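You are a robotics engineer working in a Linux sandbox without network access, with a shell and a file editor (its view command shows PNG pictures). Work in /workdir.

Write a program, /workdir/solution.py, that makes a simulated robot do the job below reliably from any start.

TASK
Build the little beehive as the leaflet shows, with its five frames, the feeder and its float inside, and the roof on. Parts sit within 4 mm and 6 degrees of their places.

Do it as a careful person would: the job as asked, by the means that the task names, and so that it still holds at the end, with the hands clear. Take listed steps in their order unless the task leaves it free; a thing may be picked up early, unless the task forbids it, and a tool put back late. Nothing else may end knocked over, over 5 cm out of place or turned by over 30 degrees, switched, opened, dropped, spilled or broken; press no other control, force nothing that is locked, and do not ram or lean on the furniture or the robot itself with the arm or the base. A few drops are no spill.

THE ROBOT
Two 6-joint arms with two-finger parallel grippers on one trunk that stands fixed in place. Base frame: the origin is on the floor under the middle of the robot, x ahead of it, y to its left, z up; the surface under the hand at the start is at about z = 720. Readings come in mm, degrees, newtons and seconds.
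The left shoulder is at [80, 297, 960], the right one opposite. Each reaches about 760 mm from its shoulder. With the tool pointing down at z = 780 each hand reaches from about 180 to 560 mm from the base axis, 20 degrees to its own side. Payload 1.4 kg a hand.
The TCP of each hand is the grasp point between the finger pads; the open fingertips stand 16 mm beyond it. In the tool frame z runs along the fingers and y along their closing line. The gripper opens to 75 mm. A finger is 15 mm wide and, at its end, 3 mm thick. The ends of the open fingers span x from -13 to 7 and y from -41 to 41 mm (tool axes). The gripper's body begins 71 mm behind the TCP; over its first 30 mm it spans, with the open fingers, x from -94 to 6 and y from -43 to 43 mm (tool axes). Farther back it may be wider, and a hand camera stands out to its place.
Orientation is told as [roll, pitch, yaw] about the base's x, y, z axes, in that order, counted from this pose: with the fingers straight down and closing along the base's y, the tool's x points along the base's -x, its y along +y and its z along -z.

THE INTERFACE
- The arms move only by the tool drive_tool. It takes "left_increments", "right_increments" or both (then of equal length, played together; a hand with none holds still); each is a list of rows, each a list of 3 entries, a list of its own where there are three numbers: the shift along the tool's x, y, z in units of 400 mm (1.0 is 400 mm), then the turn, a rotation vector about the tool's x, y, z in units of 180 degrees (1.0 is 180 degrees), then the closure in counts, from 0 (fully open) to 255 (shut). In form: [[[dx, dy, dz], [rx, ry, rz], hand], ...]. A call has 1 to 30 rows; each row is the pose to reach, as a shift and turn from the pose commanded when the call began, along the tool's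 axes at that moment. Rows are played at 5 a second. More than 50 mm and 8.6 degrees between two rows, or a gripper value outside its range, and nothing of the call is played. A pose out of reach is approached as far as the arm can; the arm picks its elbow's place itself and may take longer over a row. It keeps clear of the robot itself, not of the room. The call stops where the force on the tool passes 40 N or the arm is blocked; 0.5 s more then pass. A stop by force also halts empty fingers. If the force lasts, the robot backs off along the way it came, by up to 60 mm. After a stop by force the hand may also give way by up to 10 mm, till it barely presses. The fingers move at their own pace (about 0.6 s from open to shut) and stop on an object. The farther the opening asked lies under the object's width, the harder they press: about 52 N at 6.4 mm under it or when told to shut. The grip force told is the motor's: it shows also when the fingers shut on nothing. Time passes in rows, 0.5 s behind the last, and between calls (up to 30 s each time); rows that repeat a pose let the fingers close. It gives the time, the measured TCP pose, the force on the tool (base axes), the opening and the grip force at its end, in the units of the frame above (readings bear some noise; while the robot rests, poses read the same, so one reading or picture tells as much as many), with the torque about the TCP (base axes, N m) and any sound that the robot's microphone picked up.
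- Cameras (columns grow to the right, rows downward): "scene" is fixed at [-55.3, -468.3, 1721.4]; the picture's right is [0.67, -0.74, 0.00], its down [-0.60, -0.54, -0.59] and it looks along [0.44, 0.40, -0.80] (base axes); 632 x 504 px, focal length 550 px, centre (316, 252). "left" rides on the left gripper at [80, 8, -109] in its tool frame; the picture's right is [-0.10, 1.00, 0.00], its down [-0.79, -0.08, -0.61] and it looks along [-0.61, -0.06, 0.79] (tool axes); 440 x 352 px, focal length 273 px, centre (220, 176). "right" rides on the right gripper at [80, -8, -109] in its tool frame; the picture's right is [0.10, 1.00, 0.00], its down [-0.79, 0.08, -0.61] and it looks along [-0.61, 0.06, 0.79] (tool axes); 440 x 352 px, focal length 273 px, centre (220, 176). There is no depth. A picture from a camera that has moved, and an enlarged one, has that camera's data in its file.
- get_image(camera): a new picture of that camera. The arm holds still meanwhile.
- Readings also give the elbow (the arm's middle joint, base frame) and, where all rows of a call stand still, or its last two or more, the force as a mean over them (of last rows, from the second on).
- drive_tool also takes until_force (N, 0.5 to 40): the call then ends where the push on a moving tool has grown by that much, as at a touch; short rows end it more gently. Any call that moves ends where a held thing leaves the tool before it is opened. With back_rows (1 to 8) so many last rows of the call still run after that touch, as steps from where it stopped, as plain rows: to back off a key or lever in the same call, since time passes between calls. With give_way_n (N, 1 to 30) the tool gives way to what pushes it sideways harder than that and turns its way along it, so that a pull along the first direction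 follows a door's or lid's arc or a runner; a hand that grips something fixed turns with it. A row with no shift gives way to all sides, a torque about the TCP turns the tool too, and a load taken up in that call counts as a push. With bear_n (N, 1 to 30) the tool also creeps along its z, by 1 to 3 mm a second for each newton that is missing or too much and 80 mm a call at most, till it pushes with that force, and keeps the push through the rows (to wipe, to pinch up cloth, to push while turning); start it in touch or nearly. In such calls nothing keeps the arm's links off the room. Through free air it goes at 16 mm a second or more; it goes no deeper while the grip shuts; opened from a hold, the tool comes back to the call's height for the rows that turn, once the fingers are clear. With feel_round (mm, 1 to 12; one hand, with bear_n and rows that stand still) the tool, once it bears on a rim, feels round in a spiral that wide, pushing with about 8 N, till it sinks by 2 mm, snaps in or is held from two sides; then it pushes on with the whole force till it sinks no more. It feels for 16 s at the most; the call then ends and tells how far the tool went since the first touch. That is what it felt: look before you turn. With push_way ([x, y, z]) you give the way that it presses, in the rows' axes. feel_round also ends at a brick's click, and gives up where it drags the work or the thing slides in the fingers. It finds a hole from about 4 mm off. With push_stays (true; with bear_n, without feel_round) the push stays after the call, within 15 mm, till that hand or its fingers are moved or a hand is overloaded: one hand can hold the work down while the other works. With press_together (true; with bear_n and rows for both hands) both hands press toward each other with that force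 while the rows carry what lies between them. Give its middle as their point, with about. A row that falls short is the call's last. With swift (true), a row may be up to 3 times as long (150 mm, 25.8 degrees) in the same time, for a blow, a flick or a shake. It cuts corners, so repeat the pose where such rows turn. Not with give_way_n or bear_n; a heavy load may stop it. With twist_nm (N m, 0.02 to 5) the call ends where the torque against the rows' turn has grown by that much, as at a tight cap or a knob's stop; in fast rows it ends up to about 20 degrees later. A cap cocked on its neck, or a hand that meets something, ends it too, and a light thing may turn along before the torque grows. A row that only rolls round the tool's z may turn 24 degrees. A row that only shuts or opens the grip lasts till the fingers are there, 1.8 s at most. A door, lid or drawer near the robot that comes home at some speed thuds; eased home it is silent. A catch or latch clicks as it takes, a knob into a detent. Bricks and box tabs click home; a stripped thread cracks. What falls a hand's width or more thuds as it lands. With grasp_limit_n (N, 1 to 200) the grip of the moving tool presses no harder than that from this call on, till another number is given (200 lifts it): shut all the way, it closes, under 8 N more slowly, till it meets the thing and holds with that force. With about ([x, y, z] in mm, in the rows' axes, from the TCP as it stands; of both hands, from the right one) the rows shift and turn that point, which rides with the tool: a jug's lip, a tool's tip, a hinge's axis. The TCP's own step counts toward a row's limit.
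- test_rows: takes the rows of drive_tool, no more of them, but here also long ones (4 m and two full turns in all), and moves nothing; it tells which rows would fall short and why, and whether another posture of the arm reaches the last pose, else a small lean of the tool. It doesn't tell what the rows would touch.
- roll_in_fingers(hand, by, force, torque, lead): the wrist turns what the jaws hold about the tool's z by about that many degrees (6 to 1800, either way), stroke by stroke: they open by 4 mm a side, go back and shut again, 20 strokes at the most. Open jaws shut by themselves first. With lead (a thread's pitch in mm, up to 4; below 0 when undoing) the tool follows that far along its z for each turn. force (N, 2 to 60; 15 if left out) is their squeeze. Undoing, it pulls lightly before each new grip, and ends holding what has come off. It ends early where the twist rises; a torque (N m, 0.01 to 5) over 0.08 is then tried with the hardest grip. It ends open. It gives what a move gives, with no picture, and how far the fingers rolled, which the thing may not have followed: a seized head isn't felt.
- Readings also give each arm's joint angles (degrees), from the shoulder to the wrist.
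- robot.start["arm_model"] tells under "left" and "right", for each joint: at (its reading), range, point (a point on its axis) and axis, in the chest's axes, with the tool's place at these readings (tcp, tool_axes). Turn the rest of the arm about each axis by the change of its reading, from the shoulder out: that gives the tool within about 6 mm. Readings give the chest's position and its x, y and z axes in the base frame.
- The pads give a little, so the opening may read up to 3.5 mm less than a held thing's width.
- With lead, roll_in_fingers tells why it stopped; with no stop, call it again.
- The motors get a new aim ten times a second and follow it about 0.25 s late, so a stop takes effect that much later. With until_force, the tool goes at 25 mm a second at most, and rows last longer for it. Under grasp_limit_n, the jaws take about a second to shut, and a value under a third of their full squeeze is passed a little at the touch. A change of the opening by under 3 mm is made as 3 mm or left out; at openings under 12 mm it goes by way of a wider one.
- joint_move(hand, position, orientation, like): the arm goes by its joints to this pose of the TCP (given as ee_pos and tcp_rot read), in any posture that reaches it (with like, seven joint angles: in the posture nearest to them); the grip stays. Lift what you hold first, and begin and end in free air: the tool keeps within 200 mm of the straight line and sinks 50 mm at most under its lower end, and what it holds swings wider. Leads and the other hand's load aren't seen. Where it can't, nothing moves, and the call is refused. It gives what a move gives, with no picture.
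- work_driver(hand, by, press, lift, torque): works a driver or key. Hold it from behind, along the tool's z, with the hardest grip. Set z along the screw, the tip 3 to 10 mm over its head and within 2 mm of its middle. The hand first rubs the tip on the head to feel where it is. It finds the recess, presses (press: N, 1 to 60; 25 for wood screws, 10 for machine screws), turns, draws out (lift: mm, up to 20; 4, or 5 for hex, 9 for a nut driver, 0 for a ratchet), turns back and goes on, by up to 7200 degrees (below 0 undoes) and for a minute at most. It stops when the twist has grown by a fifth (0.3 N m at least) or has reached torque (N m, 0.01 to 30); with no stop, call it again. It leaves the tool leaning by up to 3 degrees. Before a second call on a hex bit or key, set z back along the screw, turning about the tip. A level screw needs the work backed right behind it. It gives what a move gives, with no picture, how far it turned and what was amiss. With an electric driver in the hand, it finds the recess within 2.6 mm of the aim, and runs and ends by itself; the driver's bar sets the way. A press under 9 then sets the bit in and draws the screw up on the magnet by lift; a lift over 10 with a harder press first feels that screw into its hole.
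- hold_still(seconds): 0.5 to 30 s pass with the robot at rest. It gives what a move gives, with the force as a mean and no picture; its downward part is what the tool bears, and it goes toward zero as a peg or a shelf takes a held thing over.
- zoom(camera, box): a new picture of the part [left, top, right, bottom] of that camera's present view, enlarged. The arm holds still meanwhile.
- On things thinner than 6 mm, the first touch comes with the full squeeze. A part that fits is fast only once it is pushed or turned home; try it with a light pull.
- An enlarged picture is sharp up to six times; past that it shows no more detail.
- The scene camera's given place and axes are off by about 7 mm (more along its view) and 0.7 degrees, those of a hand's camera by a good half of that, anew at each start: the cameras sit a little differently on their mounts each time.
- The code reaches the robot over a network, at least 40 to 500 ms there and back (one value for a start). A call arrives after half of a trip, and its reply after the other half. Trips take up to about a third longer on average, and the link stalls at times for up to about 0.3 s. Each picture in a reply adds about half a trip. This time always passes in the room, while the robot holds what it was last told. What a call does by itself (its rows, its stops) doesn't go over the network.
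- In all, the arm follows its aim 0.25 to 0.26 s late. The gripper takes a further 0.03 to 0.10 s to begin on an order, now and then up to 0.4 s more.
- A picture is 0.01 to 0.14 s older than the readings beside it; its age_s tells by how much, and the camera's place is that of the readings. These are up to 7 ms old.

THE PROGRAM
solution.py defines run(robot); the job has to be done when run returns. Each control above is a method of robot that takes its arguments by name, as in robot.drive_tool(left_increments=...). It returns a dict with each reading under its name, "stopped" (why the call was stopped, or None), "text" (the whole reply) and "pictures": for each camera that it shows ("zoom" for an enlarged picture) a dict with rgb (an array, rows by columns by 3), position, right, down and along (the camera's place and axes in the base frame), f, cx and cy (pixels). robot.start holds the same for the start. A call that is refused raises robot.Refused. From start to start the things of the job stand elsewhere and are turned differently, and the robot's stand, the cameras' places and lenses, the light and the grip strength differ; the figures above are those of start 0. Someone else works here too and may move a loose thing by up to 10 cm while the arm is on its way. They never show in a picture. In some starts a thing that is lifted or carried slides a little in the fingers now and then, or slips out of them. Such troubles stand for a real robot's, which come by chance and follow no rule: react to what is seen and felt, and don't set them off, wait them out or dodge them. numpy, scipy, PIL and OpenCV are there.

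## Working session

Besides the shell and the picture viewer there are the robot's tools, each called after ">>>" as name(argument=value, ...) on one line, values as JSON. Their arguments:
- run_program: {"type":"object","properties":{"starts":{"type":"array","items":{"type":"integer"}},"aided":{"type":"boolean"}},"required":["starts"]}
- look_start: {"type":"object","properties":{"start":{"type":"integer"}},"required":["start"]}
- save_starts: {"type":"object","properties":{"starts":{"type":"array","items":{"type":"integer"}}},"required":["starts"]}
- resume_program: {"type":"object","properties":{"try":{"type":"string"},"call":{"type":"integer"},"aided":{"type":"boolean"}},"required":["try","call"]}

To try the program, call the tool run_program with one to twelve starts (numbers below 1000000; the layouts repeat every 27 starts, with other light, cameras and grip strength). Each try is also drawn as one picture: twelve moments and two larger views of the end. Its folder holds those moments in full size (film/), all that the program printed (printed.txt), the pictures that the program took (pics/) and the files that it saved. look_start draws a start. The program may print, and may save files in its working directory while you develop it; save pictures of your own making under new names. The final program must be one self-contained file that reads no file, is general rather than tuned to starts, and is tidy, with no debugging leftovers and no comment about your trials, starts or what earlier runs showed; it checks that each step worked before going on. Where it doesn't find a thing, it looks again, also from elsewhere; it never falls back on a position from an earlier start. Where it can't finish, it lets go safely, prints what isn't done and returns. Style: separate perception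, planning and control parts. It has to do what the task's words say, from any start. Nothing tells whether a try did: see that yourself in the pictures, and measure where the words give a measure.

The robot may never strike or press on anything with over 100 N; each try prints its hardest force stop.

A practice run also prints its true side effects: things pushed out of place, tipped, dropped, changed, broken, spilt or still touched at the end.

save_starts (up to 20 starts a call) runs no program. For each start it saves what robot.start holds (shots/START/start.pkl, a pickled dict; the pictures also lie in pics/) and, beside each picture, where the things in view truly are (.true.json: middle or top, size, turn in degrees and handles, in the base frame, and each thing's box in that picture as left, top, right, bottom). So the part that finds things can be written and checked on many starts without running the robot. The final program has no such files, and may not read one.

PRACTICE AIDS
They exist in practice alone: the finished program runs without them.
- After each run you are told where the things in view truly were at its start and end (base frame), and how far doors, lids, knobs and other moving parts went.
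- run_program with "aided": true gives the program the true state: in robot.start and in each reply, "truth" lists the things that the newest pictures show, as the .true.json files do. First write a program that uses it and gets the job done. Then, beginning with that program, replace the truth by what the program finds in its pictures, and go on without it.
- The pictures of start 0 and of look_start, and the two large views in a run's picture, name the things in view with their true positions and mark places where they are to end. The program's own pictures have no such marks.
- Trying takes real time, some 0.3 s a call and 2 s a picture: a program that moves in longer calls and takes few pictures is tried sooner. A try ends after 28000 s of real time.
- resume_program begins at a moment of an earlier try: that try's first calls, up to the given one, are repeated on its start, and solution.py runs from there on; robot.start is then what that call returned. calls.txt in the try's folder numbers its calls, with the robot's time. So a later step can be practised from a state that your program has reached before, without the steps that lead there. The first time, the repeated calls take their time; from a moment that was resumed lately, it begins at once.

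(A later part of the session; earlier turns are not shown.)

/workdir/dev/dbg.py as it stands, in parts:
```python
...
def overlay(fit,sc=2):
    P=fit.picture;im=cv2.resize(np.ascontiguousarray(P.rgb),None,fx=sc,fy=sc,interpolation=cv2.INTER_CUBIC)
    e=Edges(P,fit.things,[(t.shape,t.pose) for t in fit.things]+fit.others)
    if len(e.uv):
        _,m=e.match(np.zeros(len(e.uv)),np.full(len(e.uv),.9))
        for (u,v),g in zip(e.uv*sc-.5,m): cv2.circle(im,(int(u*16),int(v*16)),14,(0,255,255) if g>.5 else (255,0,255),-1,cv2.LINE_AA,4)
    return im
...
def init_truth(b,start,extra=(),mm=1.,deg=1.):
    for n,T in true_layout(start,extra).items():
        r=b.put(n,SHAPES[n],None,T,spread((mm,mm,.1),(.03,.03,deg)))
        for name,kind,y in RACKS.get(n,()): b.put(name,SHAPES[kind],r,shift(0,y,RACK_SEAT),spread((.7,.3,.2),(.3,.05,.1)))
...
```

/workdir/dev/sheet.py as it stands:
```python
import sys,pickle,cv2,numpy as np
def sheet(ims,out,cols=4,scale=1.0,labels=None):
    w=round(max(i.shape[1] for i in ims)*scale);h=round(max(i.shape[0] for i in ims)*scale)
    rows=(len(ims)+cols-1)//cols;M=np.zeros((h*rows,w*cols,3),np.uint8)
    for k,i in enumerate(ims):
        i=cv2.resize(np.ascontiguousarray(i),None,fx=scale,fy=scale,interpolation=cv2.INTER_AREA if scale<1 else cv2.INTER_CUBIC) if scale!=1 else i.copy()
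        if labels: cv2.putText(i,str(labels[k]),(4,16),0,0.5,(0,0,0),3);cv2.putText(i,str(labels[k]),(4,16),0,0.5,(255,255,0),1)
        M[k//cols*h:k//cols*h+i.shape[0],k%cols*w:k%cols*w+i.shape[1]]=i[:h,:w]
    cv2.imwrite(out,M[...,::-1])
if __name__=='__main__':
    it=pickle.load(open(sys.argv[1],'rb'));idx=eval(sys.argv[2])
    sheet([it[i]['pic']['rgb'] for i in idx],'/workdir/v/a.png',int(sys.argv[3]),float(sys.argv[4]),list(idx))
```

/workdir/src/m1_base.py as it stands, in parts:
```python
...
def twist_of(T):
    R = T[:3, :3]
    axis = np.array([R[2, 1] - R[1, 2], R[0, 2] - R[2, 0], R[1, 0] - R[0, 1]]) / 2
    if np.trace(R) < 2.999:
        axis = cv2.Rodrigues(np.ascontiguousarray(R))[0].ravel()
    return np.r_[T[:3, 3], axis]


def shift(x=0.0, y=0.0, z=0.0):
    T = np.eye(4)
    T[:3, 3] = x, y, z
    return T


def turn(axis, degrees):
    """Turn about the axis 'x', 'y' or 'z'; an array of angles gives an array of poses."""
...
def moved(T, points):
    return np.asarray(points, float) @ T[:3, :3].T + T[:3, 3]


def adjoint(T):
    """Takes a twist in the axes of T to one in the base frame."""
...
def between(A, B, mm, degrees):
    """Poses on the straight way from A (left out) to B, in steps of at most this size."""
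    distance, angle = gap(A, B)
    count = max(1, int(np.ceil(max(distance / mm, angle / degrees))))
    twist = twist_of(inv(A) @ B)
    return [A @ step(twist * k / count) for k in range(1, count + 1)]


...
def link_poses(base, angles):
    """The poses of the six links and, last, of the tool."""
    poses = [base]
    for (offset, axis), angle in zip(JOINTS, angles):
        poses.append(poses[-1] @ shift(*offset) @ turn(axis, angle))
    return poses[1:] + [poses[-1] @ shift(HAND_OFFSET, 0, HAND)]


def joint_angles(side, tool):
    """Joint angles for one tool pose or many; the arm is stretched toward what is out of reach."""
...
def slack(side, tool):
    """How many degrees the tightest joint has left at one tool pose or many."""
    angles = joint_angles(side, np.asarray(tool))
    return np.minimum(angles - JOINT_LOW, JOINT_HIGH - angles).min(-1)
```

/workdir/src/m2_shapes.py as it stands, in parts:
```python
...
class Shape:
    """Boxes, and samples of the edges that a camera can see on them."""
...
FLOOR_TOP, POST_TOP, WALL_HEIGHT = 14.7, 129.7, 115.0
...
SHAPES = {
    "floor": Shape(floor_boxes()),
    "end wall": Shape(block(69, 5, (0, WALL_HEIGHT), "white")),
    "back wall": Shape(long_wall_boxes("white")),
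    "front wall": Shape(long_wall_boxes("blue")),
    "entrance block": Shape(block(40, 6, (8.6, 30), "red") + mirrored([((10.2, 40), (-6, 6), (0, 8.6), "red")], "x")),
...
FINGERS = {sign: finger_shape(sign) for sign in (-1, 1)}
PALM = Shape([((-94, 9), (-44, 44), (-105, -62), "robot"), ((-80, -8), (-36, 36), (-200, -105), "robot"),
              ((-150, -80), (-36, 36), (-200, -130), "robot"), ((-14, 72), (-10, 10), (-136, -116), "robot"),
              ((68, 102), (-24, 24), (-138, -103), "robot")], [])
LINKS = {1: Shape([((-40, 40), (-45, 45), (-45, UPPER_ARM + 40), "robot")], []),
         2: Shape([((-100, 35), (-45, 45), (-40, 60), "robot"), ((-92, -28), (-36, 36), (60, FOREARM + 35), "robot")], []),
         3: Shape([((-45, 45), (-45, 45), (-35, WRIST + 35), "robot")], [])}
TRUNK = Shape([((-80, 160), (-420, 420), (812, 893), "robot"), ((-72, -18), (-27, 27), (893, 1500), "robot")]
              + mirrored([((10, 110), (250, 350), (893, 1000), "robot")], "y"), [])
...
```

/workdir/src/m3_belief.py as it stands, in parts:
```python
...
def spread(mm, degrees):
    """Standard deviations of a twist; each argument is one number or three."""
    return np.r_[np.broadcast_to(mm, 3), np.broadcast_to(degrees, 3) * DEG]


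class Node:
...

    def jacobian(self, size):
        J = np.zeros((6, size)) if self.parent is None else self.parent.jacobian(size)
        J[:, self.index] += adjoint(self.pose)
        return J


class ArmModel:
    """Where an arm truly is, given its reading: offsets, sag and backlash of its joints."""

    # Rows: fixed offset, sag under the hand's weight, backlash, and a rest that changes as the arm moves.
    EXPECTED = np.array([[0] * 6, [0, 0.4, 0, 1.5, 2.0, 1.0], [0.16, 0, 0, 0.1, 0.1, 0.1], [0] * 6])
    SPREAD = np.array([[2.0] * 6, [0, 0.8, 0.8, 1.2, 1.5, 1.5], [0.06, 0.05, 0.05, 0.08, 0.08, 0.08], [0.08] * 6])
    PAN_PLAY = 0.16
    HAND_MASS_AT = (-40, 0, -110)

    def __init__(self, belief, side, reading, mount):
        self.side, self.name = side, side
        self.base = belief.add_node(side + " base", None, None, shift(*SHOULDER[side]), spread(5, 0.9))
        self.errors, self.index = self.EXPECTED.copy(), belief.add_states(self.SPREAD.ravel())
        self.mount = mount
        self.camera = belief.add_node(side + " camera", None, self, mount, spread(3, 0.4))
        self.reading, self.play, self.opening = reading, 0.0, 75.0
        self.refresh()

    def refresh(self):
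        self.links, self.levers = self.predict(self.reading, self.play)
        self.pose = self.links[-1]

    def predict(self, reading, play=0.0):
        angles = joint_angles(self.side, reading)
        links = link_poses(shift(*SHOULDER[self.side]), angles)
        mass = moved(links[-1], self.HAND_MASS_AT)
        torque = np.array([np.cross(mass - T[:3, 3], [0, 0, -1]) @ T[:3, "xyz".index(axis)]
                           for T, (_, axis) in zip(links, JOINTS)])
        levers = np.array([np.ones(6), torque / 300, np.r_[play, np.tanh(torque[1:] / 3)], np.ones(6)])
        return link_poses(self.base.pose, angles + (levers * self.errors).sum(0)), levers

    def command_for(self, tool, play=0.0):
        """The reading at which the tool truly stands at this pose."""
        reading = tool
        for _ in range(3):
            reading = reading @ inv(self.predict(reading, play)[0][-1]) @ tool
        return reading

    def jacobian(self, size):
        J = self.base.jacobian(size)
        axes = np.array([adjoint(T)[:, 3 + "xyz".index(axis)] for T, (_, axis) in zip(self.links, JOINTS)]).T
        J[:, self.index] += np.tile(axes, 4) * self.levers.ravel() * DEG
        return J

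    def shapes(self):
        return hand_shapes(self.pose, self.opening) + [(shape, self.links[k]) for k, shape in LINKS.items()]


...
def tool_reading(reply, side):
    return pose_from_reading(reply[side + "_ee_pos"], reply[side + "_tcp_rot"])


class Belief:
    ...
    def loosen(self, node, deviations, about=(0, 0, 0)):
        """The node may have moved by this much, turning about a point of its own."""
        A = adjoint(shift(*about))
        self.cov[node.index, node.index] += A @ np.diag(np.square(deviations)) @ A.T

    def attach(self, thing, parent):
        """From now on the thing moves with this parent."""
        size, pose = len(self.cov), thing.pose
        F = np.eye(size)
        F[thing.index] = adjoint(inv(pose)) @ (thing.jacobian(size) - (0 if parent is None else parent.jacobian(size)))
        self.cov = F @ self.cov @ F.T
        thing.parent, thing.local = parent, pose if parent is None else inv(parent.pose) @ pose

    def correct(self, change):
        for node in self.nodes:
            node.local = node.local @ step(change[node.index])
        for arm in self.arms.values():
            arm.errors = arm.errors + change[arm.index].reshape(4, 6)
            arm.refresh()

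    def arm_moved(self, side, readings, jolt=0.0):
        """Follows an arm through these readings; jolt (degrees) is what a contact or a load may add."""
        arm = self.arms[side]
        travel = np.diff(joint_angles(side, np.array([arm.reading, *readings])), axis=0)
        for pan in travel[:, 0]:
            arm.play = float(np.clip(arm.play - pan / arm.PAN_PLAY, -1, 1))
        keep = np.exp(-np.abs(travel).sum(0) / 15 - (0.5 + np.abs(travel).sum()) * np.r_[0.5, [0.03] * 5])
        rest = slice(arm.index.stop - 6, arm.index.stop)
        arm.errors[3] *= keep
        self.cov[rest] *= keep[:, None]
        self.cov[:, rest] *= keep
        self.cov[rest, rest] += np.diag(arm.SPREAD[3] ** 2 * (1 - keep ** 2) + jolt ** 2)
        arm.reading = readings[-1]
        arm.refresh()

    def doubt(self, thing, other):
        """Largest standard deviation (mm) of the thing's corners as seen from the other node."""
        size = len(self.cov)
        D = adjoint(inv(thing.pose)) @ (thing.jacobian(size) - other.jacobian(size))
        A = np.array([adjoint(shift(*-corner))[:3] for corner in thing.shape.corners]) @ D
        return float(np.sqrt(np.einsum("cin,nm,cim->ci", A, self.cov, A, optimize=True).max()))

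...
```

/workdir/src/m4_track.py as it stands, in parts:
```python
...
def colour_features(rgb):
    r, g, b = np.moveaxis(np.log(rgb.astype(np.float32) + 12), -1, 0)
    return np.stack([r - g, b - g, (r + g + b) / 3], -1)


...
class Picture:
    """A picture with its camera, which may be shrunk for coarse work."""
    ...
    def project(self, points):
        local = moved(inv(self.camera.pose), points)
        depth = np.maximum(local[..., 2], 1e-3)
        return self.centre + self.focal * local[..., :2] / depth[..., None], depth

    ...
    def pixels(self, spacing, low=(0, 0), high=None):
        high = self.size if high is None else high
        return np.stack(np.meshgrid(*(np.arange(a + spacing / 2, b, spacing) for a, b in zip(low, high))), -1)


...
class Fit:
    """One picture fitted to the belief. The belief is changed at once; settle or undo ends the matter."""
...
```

```bash
cd /workdir/src; python3 - <<'E'
s=open('m3_belief.py').read()
s=s.replace('''[0.16, 0, 0, 0.1, 0.1, 0.1], [0] * 6])''','''[0, 0, 0, 0.1, 0.1, 0.05], [0] * 6])''')
s=s.replace('''[0.06, 0.05, 0.05, 0.08, 0.08, 0.08], [0.08] * 6])''','''[0, 0.05, 0.05, 0.08, 0.08, 0.08], [0.11] + [0.08] * 5])''')
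s=s.replace('self.reading, self.play, self.opening = reading, 0.0, 75.0','self.reading, self.opening = reading, 75.0')
s=s.replace('self.predict(self.reading, self.play)','self.predict(self.reading)')
s=s.replace('def predict(self, reading, play=0.0):','def predict(self, reading):')
s=s.replace('np.r_[play, np.tanh(torque[1:] / 3)]','np.tanh(torque / 3)')
a=s.index('    def command_for');b=s.index('    def jacobian(self, size):\n        J = self.base')
s=s[:a]+'''    def command_for(self, tool):
        """The reading at which the tool truly stands at this pose."""
        reading = tool
        for _ in range(3):
            reading = reading @ inv(self.predict(reading)[0][-1]) @ tool
        return reading

'''+s[b:]
a=s.index('    def arm_moved');b=s.index('    def doubt')
s=s[:a]+'''    def arm_moved(self, side, readings, slow=False, jolt=0.0):
        """Follows an arm through these readings; jolt (degrees) is what a contact or a load may add."""
        arm = self.arms[side]
        travel = np.diff(joint_angles(side, np.array([arm.reading, *readings])), axis=0)
        keep = np.exp(-np.abs(travel).sum(0) / 15 - 0.03 * (0.5 + np.abs(travel).sum()))
        play = arm.errors[3, 0]
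        for pan in travel[:, 0]:
            play = np.clip(play - pan, -arm.PAN_PLAY, arm.PAN_PLAY)
        keep[0] = 0.8 * np.exp(-np.abs(travel[:, 0]).sum() / 0.4)
        arm.errors[3] *= keep
        arm.errors[3, 0] = 0.8 * play if slow else 0.0
        rest = slice(arm.index.stop - 6, arm.index.stop)
        self.cov[rest] *= keep[:, None]
        self.cov[:, rest] *= keep
        self.cov[rest, rest] += np.diag(arm.SPREAD[3] ** 2 * (1 - keep ** 2) + jolt ** 2)
        arm.reading = readings[-1]
        arm.refresh()

    def observe(self, thing, other, expected, deviations):
        """The thing is known to stand so, counted from the other node; an infinite deviation says nothing."""
        size, known = len(self.cov), np.isfinite(deviations)
        D = (adjoint(inv(thing.pose)) @ (thing.jacobian(size) - other.jacobian(size)))[known]
        gain = self.cov @ D.T @ np.linalg.inv(D @ self.cov @ D.T + np.diag(deviations[known] ** 2))
        self.correct(gain @ twist_of(inv(thing.pose) @ other.pose @ expected)[known])
        self.cov -= gain @ D @ self.cov
        self.cov = (self.cov + self.cov.T) / 2

'''+s[b:]
open('m3_belief.py','w').write(s)
E
cat > m5_search.py <<'E'
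from m4_track import *

# ======================================================================================
# Perception 3: taking pictures, and searching them for things whose place isn't known
# ======================================================================================


def table_colour(rgb):
    """The colour of the commonest light and nearly grey pixels."""
    colours = colour_features(cv2.GaussianBlur(rgb, (0, 0), 1.5)).reshape(-1, 3)
    colours, hue = colours[colours[:, 2] > np.percentile(colours[:, 2], 35)], np.array([0.07, -0.12])
    for radius in (0.1, 0.06, 0.04):
        distance = np.linalg.norm(colours[:, :2] - hue, axis=1)
        near = colours[distance <= max(radius, np.percentile(distance, 2))]
        hue = np.median(near[:, :2], axis=0)
    return np.median(near, axis=0)


class Eyes:
    def __init__(self, robot, belief):
        self.robot, self.belief = robot, belief
        self.lenses = robot.start["pictures"]
        self.table_colours = {name: table_colour(lens["rgb"]) for name, lens in self.lenses.items()}

    def _picture(self, name, data):
        return Picture(self.belief.cameras[name], data["rgb"], data["f"], (data["cx"], data["cy"]), self.table_colours[name])

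    def take(self, name, around=None):
        """A picture, enlarged as far as these points still show in it."""
        whole = self._picture(name, self.lenses[name])
        if around is not None:
            uv = np.clip(whole.project(around)[0], 0, whole.size)
            share = max(((np.ptp(uv, axis=0) + 12) / whole.size).max(), 1 / 5)
            if share < 0.85:
                low = np.clip((uv.min(0) + uv.max(0) - whole.size * share) / 2, 0, whole.size * (1 - share))
                box = [float(edge) for edge in (*low, *(low + whole.size * share))]
                return self._picture(name, self.robot.zoom(camera=name, box=box)["pictures"]["zoom"])
        return self._picture(name, self.robot.get_image(camera=name)["pictures"][name])

    def look(self, name, around=None):
        """Corrects the belief by one picture and returns the fit."""
        fit = Fit(self.belief, self.take(name, around), list(self.belief.things.values())).run()
        fit.settle()
        return fit
E
cat > m6_plan.py <<'E'
from m5_search import *

# ======================================================================================
# Planning: grasps, viewpoints and ways that are within reach and clear of everything
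# ======================================================================================


def surface_points(shape, spacing):
    points = []
    for low, high in zip(shape.low, shape.high):
        grid = np.array(list(itertools.product(*(np.linspace(a, b, int(np.ceil((b - a) / spacing)) + 1) for a, b in zip(low, high)))))
        points.append(grid[((grid == low) | (grid == high)).any(1)])
    return np.concatenate(points)


FINGER_POINTS = {sign: surface_points(shape, 12) for sign, shape in FINGERS.items()}
PALM_POINTS = surface_points(PALM, 18)
LINK_POINTS = {k: surface_points(LINKS[k], 30) for k in (2, 3)}
SKIN = {shape: surface_points(shape, 8) for shape in SHAPES.values()}


def clearance(points, shapes, most=40.0):
    """Least distance of the points from the shapes, up to most."""
    low, high = points.min(0), points.max(0)
    for shape, T in shapes:
        corners = moved(T, shape.corners)
        if (corners.min(0) < high + most).all() and (corners.max(0) > low - most).all():
            local = (points - T[:3, 3]) @ T[:3, :3]
            reach = max(most, 0)
            near = local[((local > shape.bounds[0] - reach) & (local < shape.bounds[1] + reach)).all(1)]
            if len(near):
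                most = min(most, shape.distance(near).min())
    return most


def lifted(T, height):
    return shift(0, 0, height) @ T


def joint_way(side, start, goal):
    """Tool poses on the straight way in joint space, without the start."""
    a, b = joint_angles(side, start), joint_angles(side, goal)
    count = int(np.ceil(max(np.abs(b - a).max() / 4, gap(start, goal)[0] / 25, 1)))
    return [link_poses(shift(*SHOULDER[side]), a + (b - a) * k / count)[-1] for k in range(1, count)] + [goal]


TABLE_TOP = (Shape([((-500, 1500), (-1500, 1500), (0, TABLE), "table")], []), np.eye(4))
BACKDROP = Shape([((122, 500), (-480, 90), (0, 400), "table")], [])


class Space:
    """What one arm, with its opening and its load, has to keep clear of."""

    def __init__(self, belief, side, opening, load=None, ignore=()):
        self.side, self.arm = side, belief.arms[side]
        carried = [thing for thing in belief.things.values() if load is not None and load in (thing, thing.parent)]
        self.fixed = [(TRUNK, np.eye(4)), TABLE_TOP]
        self.fixed += [(thing.shape, thing.pose) for thing in belief.things.values() if thing not in carried and thing not in ignore]
        if "runner rack" in belief.things:
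            self.fixed.append((BACKDROP, belief.things["runner rack"].pose))
        self.other_arm = [part for arm in belief.arms.values() if arm is not self.arm for part in arm.shapes()]
        self.hand = np.concatenate([PALM_POINTS] + [FINGER_POINTS[sign] + [0, sign * opening / 2, 0] for sign in (-1, 1)])
        self.hand = np.concatenate([self.hand] + [moved(inv(self.arm.pose) @ thing.pose, SKIN[thing.shape]) for thing in carried])

    def room(self, tool, most=40.0, other_arm=True):
        links = link_poses(shift(*SHOULDER[self.side]), joint_angles(self.side, tool))
        points = np.concatenate([moved(tool, self.hand)] + [moved(links[k], local) for k, local in LINK_POINTS.items()])
        room = clearance(points, self.fixed, most)
        return min(room, clearance(points, self.other_arm, most + 20) - 20) if other_arm else room

    def reaches(self, tool, margin=1.5):
        return slack(self.side, self.arm.command_for(tool)) > margin

    def _is_clear(self, way):
        """Whether the way keeps a margin that grows from what its two ends have."""
        along = np.r_[0, np.cumsum([gap(a, b)[0] for a, b in zip(way, way[1:])])]
        needed = np.minimum(self.room(way[0]) + 0.12 * along, self.room(way[-1]) + 0.12 * (along[-1] - along))
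        order = np.argsort(np.abs(along - along[-1] / 2))
        return all(self.room(way[k], 20) > min(needed[k] - 1.5, 16) for k in order)

    def _raised(self, tool, height):
        """Straight up to this height, as far as the arm reaches."""
        rises = [rise for rise in np.arange(10, height - tool[2, 3] + 10, 10)]
        reached = list(itertools.takewhile(lambda rise: slack(self.side, lifted(tool, rise)) > 5, rises))
        return lifted(tool, reached[-1] if reached else 0)

    def _tucked(self, tool):
        """The same bearing and roll, with the hand high and near the shoulder."""
        angles = joint_angles(self.side, tool)
        return link_poses(shift(*SHOULDER[self.side]), [angles[0], -5, 80, 75, 0, angles[5]])[-1]

    def route(self, goal):
        """Tool poses from where the arm stands to the goal, or None."""
        start = self.arm.pose
        for height, tucks in ((0, 0), (900, 0), (940, 0), (990, 0), (990, 1), (990, 2), (990, 3)):
            up, down = self._raised(start, height), self._raised(goal, height)
            stops = [up] + [self._tucked(T) for bit, T in ((1, up), (2, down)) if tucks & bit] + [down]
            way = [start] + between(start, up, 20, 5)
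            way += [T for a, b in zip(stops, stops[1:]) for T in joint_way(self.side, a, b)] + between(down, goal, 20, 5)
            if self._is_clear(way):
                return way[1:]
        return None


def viewpoints(belief, side, target, distance, elevation, bearing=None):
    """Tool poses from which the hand camera sees the target past the fingers, the best suited first."""
    arm = belief.arms[side]
    toward = target - SHOULDER[side]
    yaw, lean, tilt, far = (g.ravel() for g in np.meshgrid(np.arctan2(toward[1], toward[0]) / DEG + np.arange(-105, 106, 15),
                                                           np.arange(-30, 61, 10), np.arange(-45, 46, 15), distance * np.array([0.85, 1, 1.2])))
    tools = turn("z", yaw) @ turn("x", tilt) @ turn("y", -lean) @ DOWN
    rays = (tools @ arm.mount)[:, :3, :3] @ (np.array([0, -0.33, 1]) / np.hypot(0.33, 1))
    tools[:, :3, 3] = target - rays * far[:, None] - (tools @ arm.mount)[:, :3, 3]
    room = slack(side, tools)
    cost = np.abs(np.arcsin(-rays[:, 2]) / DEG - elevation) + 40 * np.abs(np.log(far / distance)) + 0.05 * np.abs(tilt) - 0.3 * np.minimum(room, 25)
    if bearing is not None:
        cost += 0.5 * np.abs((np.arctan2(rays[:, 1], rays[:, 0]) / DEG - bearing + 180) % 360 - 180)
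    return [tools[k] for k in np.argsort(cost) if room[k] > 8]


def grasp(point, yaw, lean):
    """The tool's pose in a part's axes, with the fingertips at this point."""
    return shift(*point) @ turn("z", yaw) @ turn("y", -lean) @ DOWN @ shift(0, 0, -16)
E
cat > m7_control.py <<'E'
from m6_plan import *

# ======================================================================================
# Control
# ======================================================================================


class Trouble(Exception):
    """A step didn't go as planned."""


class Hand:
    """Moves one arm by true poses of its tool and keeps the belief up with it."""

    FAST, SLOW, CREEP = (45.0, 8.0), (14.0, 3.0), (3.0, 0.8)

    def __init__(self, robot, belief, side):
        self.robot, self.belief, self.side, self.model = robot, belief, side, belief.arms[side]
        self.command, self.closure, self.load = self.model.reading, 0, None
        self.reply = robot.start

    @property
    def pose(self):
        return self.model.pose

    def _play(self, commands, slow, jolt, **options):
        """Plays commanded poses; returns why the robot stopped, if it did."""
        for first in range(0, len(commands), 30):
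            chunk = commands[first:first + 30]
            twists = [twist_of(inv(self.command) @ T) for T in chunk]
            rows = [[(t[:3] / 400).tolist(), (t[3:] / np.pi).tolist(), self.closure] for t in twists]
            self.reply = self.robot.drive_tool(**{self.side + "_increments": rows}, **options)
            reading, stopped = tool_reading(self.reply, self.side), self.reply["stopped"]
            self.model.opening = self.reply[self.side + "_grip_width"]
            self.belief.arm_moved(self.side, chunk[:-1] * (not stopped) + [reading], slow and not stopped, jolt)
            self.command = reading if stopped else chunk[-1]
            if stopped:
                return stopped
        return None

    def move(self, poses, pace=SLOW, jolt=0.0, **options):
        commands = [self.command]
        for T in poses:
            commands += between(commands[-1], self.model.command_for(T), *pace)
        return self._play(commands[1:], pace != self.FAST, jolt, **options)

    def grip(self, opening, **options):
        self.closure = int(round(255 * (1 - np.clip(opening, 0, 75) / 75)))
        self._play([self.command] * 2, True, 0.05, **options)
        return self.model.opening

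    def travel(self, goal, ignore=()):
        way = Space(self.belief, self.side, self.model.opening, self.load, ignore).route(goal)
        if way is None:
            raise Trouble(f"no clear way for the {self.side} hand")
        rows, last = [], self.command
        commands = [self.model.command_for(T) for T in way]
        for command, following in zip(commands, commands[1:] + [None]):
            if following is None or (np.array(gap(last, following)) > self.FAST).any():
                rows += between(last, command, *self.FAST)
                last = command
        if self._play(rows, False, 0.0):
            raise Trouble(f"the {self.side} hand was stopped on its way: {self.reply['stopped']}")
E
cat > /workdir/dev/lab.py <<'E'
"harness for experiments: logs calls, saves overlays, checkpoints"
from dbg import *
from m7_control import *
import m5_search,time,os
class Logged:
    def __init__(s,robot): s.r=robot;s.n=0;s.start=robot.start;s.Refused=robot.Refused
    def __getattr__(s,k):
        f=getattr(s.r,k)
        def g(**a):
            s.n+=1;s.last=f(**a);return s.last
        return g
def tw(T): t=twist_of(T);return np.r_[t[:3],t[3:]/DEG]
_settle=Fit.settle;COUNT=[0];ROBOT=[None]
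def settle(f):
    _settle(f);os.makedirs('ov',exist_ok=True);n=ROBOT[0].n
    cv2.imwrite(f'ov/{n:04d}.jpg',overlay(f,1.5 if f.picture.size[0]<500 else 1.0444)[...,::-1],[cv2.IMWRITE_JPEG_QUALITY,92])
    with open('looks.txt','a') as o: print(n,f.picture.camera.name,round(f.picture.focal),' '.join(f'{t.name}:{q:.2f}/{c}' for t,q,c in zip(f.things,f.support,f.count) if c>5),file=o)
Fit.settle=settle
def start_no(): return int(os.getcwd().split('start')[-1].split('_')[0])
class Lab:
    def __init__(s,robot):
        s.robot=ROBOT[0]=Logged(robot);s.b=Belief(robot.start);s.eyes=Eyes(s.robot,s.b);s.hands={k:Hand(s.robot,s.b,k) for k in SIDES};s.T=s.b.things
    def save(s,name):
        r=s.robot
        for o in (s,s.eyes,*s.hands.values()): o.robot=None
        pickle.dump((r.n,s,{k:v for k,v in SHAPES.items()}),open(name+'.pkl','wb'));s.wire(r);print('checkpoint',name,'call',r.n)
    def wire(s,r):
        for o in (s,s.eyes,*s.hands.values()): o.robot=r
        ROBOT[0]=r
    @staticmethod
    def load(robot,path):
        n,s,sh=pickle.load(open(f'/workdir/runs/{path}.pkl','rb'));r=Logged(robot);r.n=n;s.wire(r);kind={id(v):k for k,v in sh.items()}
        for t in s.b.nodes:
            if t.shape is not None: t.shape=SHAPES[kind[id(t.shape)]]
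        return s
    def view(s,side,target,d,el,bearing=None,zmin=900):
        h=s.hands[side];sp=Space(s.b,side,h.model.opening,h.load)
        for T in viewpoints(s.b,side,np.array(target,float),d,el,bearing):
            if T[2,3]>zmin and sp.room(T)>30 and sp.route(T): h.travel(T);return s.eyes.look(side)
        print('no view',side,target)
    def calibrate(s):
        mid=lambda n:moved(s.T[n].pose,s.T[n].shape.middle)
        s.eyes.look('scene')
        for side,names in (('left',('wall rack','floor','runner rack','floor','wall rack')),('right',('frame rack','floor','frame rack','floor','frame rack'))):
            for n,(el,db,d) in zip(names,((60,0,380),(55,0,380),(75,70,330),(45,-40,400),(70,-60,330))):
                p=mid(n);a=np.arctan2(*(p-SHOULDER[side])[1::-1])/DEG;s.view(side,p,d,el,a+db)
            if side=='left': s.view('left',mid('wall rack'),380,60)
E
cat > /workdir/solution.py <<'E'
import sys; sys.path.insert(0,'/workdir/dev')
from lab import *
def run(robot):
    L=Lab(robot);init_truth(L.b,start_no());L.calibrate();L.save('cal')
    for s in SIDES:
        a=L.b.arms[s];print(s,a.errors[:3].round(1).tolist(),tw(inv(a.mount)@a.camera.local),tw(shift(*-SHOULDER[s])@a.base.local))
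    h=L.hands['left'];fl=L.T['floor'];F=fl.pose
    best=None
    sp=Space(L.b,'left',45)
    for sx,sy,yaw,lean in itertools.product((1,-1),(1,-1),(0,90,180,270),(0,10,20)):
        G=grasp((sx*106.2,sy*76.2,POST_TOP-30),yaw,lean);T=F@G;q=min(slack('left',T),slack('left',lifted(T,50)))-lean*.1
        if (best is None or q>best[0]) and sp.room(T)>5: best=(q,G,sx,sy,yaw,lean)
    print(best[0],best[2:]);G=best[1]
    h.grip(45);h.travel(lifted(F@G,50));L.eyes.look('left')
    h.move([fl.pose@G]);L.eyes.look('left');print('err',tw(inv(fl.pose@G)@h.pose))
    print('width',h.grip(0),h.reply['left_finger_force'],h.reply['left_force'])
    L.b.loosen(fl,spread((1,1,.2),(.1,.1,1)));L.eyes.look('scene',moved(fl.pose,fl.shape.corners));print('floor',tw(inv(F)@fl.pose))
    L.b.attach(fl,h.model);G=inv(fl.pose)@h.pose;F=fl.pose
    for goal in (shift(-20,0,0)@F,shift(-20,0,0)@F@turn('z',-15),shift(-40,0,0)@F@turn('z',-30)):
        st=h.move([T@G for T in between(fl.pose,goal,8,3)],jolt=.3)
        L.b.loosen(fl,spread(2,2),about=G[:3,3]);L.eyes.look('left');L.eyes.look('scene',moved(fl.pose,fl.shape.corners));L.eyes.look('right')
        print(st,'floor vs goal',tw(inv(goal)@fl.pose),'read-cmd',tw(inv(h.command)@h.model.reading),h.reply['left_force'],h.reply['left_ft_torque'],'in hand',tw(inv(G)@inv(fl.pose)@h.pose))
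    L.b.attach(fl,None);h.grip(45);h.move([lifted(h.pose,50)]);L.b.loosen(fl,spread(2,1));L.eyes.look('left');L.eyes.look('right');print('floor',tw(inv(goal)@fl.pose));L.save('slid')
E
```

```text
(no output)
```

>>> run_program(starts=[6])

```text
start 6: the program ran to its end; ended at 81 s after 47 calls; force stops 0; side effects: none; picture: runs/010_start6/film.png
truly, at the start (base frame, mm): hive floor middle [373.0, 181.0, 785.0], turned -91.0 degrees; hive end wall middle [375.0, 580.0, 785.0], turned -90.0 degrees; hive end wall middle [375.0, 543.0, 785.0], turned -90.0 degrees; hive front wall middle [375.0, 500.0, 785.0], turned 0.0 degrees; hive back wall middle [375.0, 447.0, 785.0], turned 0.0 degrees; notched runner middle [375.0, 403.0, 743.0], turned 0.0 degrees; notched runner middle [375.0, 370.0, 743.0], turned 0.0 degrees; comb frame middle [405.0, 28.0, 774.0], turned -90.0 degrees; comb frame middle [405.0, -12.0, 774.0], turned -90.0 degrees; comb frame middle [405.0, -52.0, 774.0], turned -90.0 degrees; comb frame middle [405.0, -92.0, 774.0], turned -90.0 degrees; comb frame middle [405.0, -132.0, 774.0], turned -90.0 degrees; syrup feeder middle [405.0, -172.0, 774.0], turned -90.0 degrees; feeder float middle [211.0, -1.0, 726.0], turned 29.0 degrees; entrance block middle [187.0, 105.0, 735.0], turned 57.0 degrees; crown board middle [370.0, 747.0, 734.0], turned 31.0 degrees
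truly, at the end (base frame, mm): hive floor middle [429.0, 209.0, 785.0], turned -92.0 degrees; hive end wall middle [375.0, 580.0, 785.0], turned -90.0 degrees; hive end wall middle [375.0, 543.0, 785.0], turned -90.0 degrees; hive front wall middle [375.0, 500.0, 785.0], turned 0.0 degrees; hive back wall middle [375.0, 447.0, 785.0], turned 0.0 degrees; notched runner middle [375.0, 403.0, 743.0], turned 0.0 degrees; notched runner middle [375.0, 370.0, 743.0], turned 0.0 degrees; comb frame middle [405.0, 28.0, 774.0], turned -90.0 degrees; comb frame middle [405.0, -12.0, 774.0], turned -90.0 degrees; comb frame middle [405.0, -52.0, 774.0], turned -90.0 degrees; comb frame middle [405.0, -92.0, 774.0], turned -90.0 degrees; comb frame middle [405.0, -132.0, 774.0], turned -90.0 degrees; syrup feeder middle [405.0, -172.0, 774.0], turned -90.0 degrees; feeder float middle [211.0, -1.0, 726.0], turned 29.0 degrees; entrance block middle [187.0, 105.0, 735.0], turned 57.0 degrees; crown board middle [370.0, 747.0, 734.0], turned 31.0 degrees
checkpoint cal call 24
left [[0.3, -0.5, -0.1, 1.8, 2.1, 1.6], [0.0, 1.3, 0.4, 1.2, 2.0, 1.0], [0.0, -0.0, -0.0, 0.1, 0.1, 0.1]] [-0.21  1.65 -4.23 -0.    0.26  0.3 ] [ 8.72  2.78 -1.61 -0.01 -0.89  0.06]
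right [[-0.5, 0.3, 0.5, -0.7, -1.2, 0.1], [0.0, 0.0, -0.1, 1.0, 1.9, 0.9], [0.0, 0.0, 0.0, 0.1, 0.1, 0.0]] [ 0.16  1.18  2.86 -0.38 -0.07 -0.06] [-1.33  0.06 -2.98 -0.16 -0.8  -0.09]
46.14112171011374 (1, -1, 90, 20)
err [ 0.19 -1.25  0.41  0.17 -0.16 -0.01]
width 0.0 38.0 [-1.6, 1.8, -0.1]
floor [-1.24  0.4   0.04 -0.08  0.07 -0.07]
None floor vs goal [-7.75  4.37  0.86 -1.    2.54 -0.43] read-cmd [0.92 0.94 0.44 0.03 0.24 0.39] [2.9, -1.3, 0.4] [0.01, 0.06, -0.02] in hand [ 4.17 -1.31 -3.51  2.1  -0.75 -1.12]
None floor vs goal [-17.05  -1.08   3.02   0.31   1.7    0.67] read-cmd [ 1.37  1.21  0.34 -0.41  0.05 -0.18] [2.0, -3.6, -0.7] [0.03, 0.03, 0.05] in hand [  1.17 -13.08  -0.42   1.38   0.48   0.05]
None floor vs goal [-14.53  11.7    1.82   2.28  -2.15  -1.02] read-cmd [-0.24  0.84  0.14 -0.34  0.19 -0.1 ] [1.1, -2.4, -0.7] [-0.02, 0.01, 0.03] in hand [  4.53 -18.78   2.41  -2.72   2.41  -0.45]
floor [-14.15  10.42   0.65   2.67  -3.71  -0.58]
checkpoint slid call 47
```

```bash
cd /workdir/runs/010_start6; cut -c1-60 looks.txt | head -20; tail -n +23 calls.txt | head -12; cat > /workdir/dev/ov.py <<'E'
import sys,glob,cv2
from sheet import sheet
run=glob.glob(f'/workdir/runs/{int(sys.argv[1]):03d}_*')[0];idx=eval(sys.argv[2]);have=sorted(int(f[-8:-4]) for f in glob.glob(run+'/ov/*.jpg'))
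idx=[i for i in have if i in idx] if isinstance(idx,range) else [have[i] if i<0 else i for i in idx]
sheet([cv2.imread(f'{run}/ov/{i:04d}.jpg')[...,::-1] for i in idx],'/workdir/v/a.png',int(sys.argv[3]) if len(sys.argv)>3 else 3,float(sys.argv[4]) if len(sys.argv)>4 else .7,idx)
E
cd /workdir/dev; python3 ov.py 10 "range(20,32)" 3 .7
```

```text
1 scene camera 495 floor:0.79/65 wall rack:0.71/25 back wall
3 left camera 273 floor:0.85/40 wall rack:0.85/32 back wall:
5 left camera 273 floor:0.81/241 wall rack:0.76/26 back wall
7 left camera 273 floor:0.86/40 wall rack:0.80/49 back wall:
10 left camera 273 floor:0.78/218 frame rack:0.76/22 frame 1
12 left camera 273 floor:0.76/34 wall rack:0.82/34 back wall
14 left camera 273 floor:0.89/28 wall rack:0.80/29 back wall
16 right camera 273 floor:0.66/161 wall rack:0.29/10 back wa
18 right camera 273 floor:0.78/196 wall rack:0.62/33 back wa
20 right camera 273 floor:0.70/139 frame rack:0.61/34 frame 
22 right camera 273 floor:0.81/246 wall rack:0.80/28 back wa
24 right camera 273 frame rack:0.32/37 frame 1:0.85/35 frame
27 left camera 273 floor:0.14/201 frame rack:0.79/54 frame 1
29 left camera 273 floor:0.17/219 frame rack:0.90/48 frame 1
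31 scene camera 2003 floor:0.12/282 runner rack:0.71/63 runn
33 left camera 273 floor:0.28/148 frame rack:0.88/49 frame 1
34 scene camera 2013 floor:0.12/290 runner rack:0.76/80 runn
35 right camera 273 frame rack:0.29/37 frame 1:0.82/36 frame
37 left camera 273 floor:0.20/144 frame rack:0.91/46 frame 1
38 scene camera 2361 floor:0.08/353 runner rack:0.17/58 runn
23 51.7 s drive_tool
24 52.1 s get_image
25 53.9 s drive_tool
26 57.9 s drive_tool
27 58.4 s get_image
28 60.4 s drive_tool
29 60.8 s get_image
30 62.8 s drive_tool
31 63.2 s zoom
32 65.0 s drive_tool
33 65.4 s get_image
34 66.2 s zoom
```

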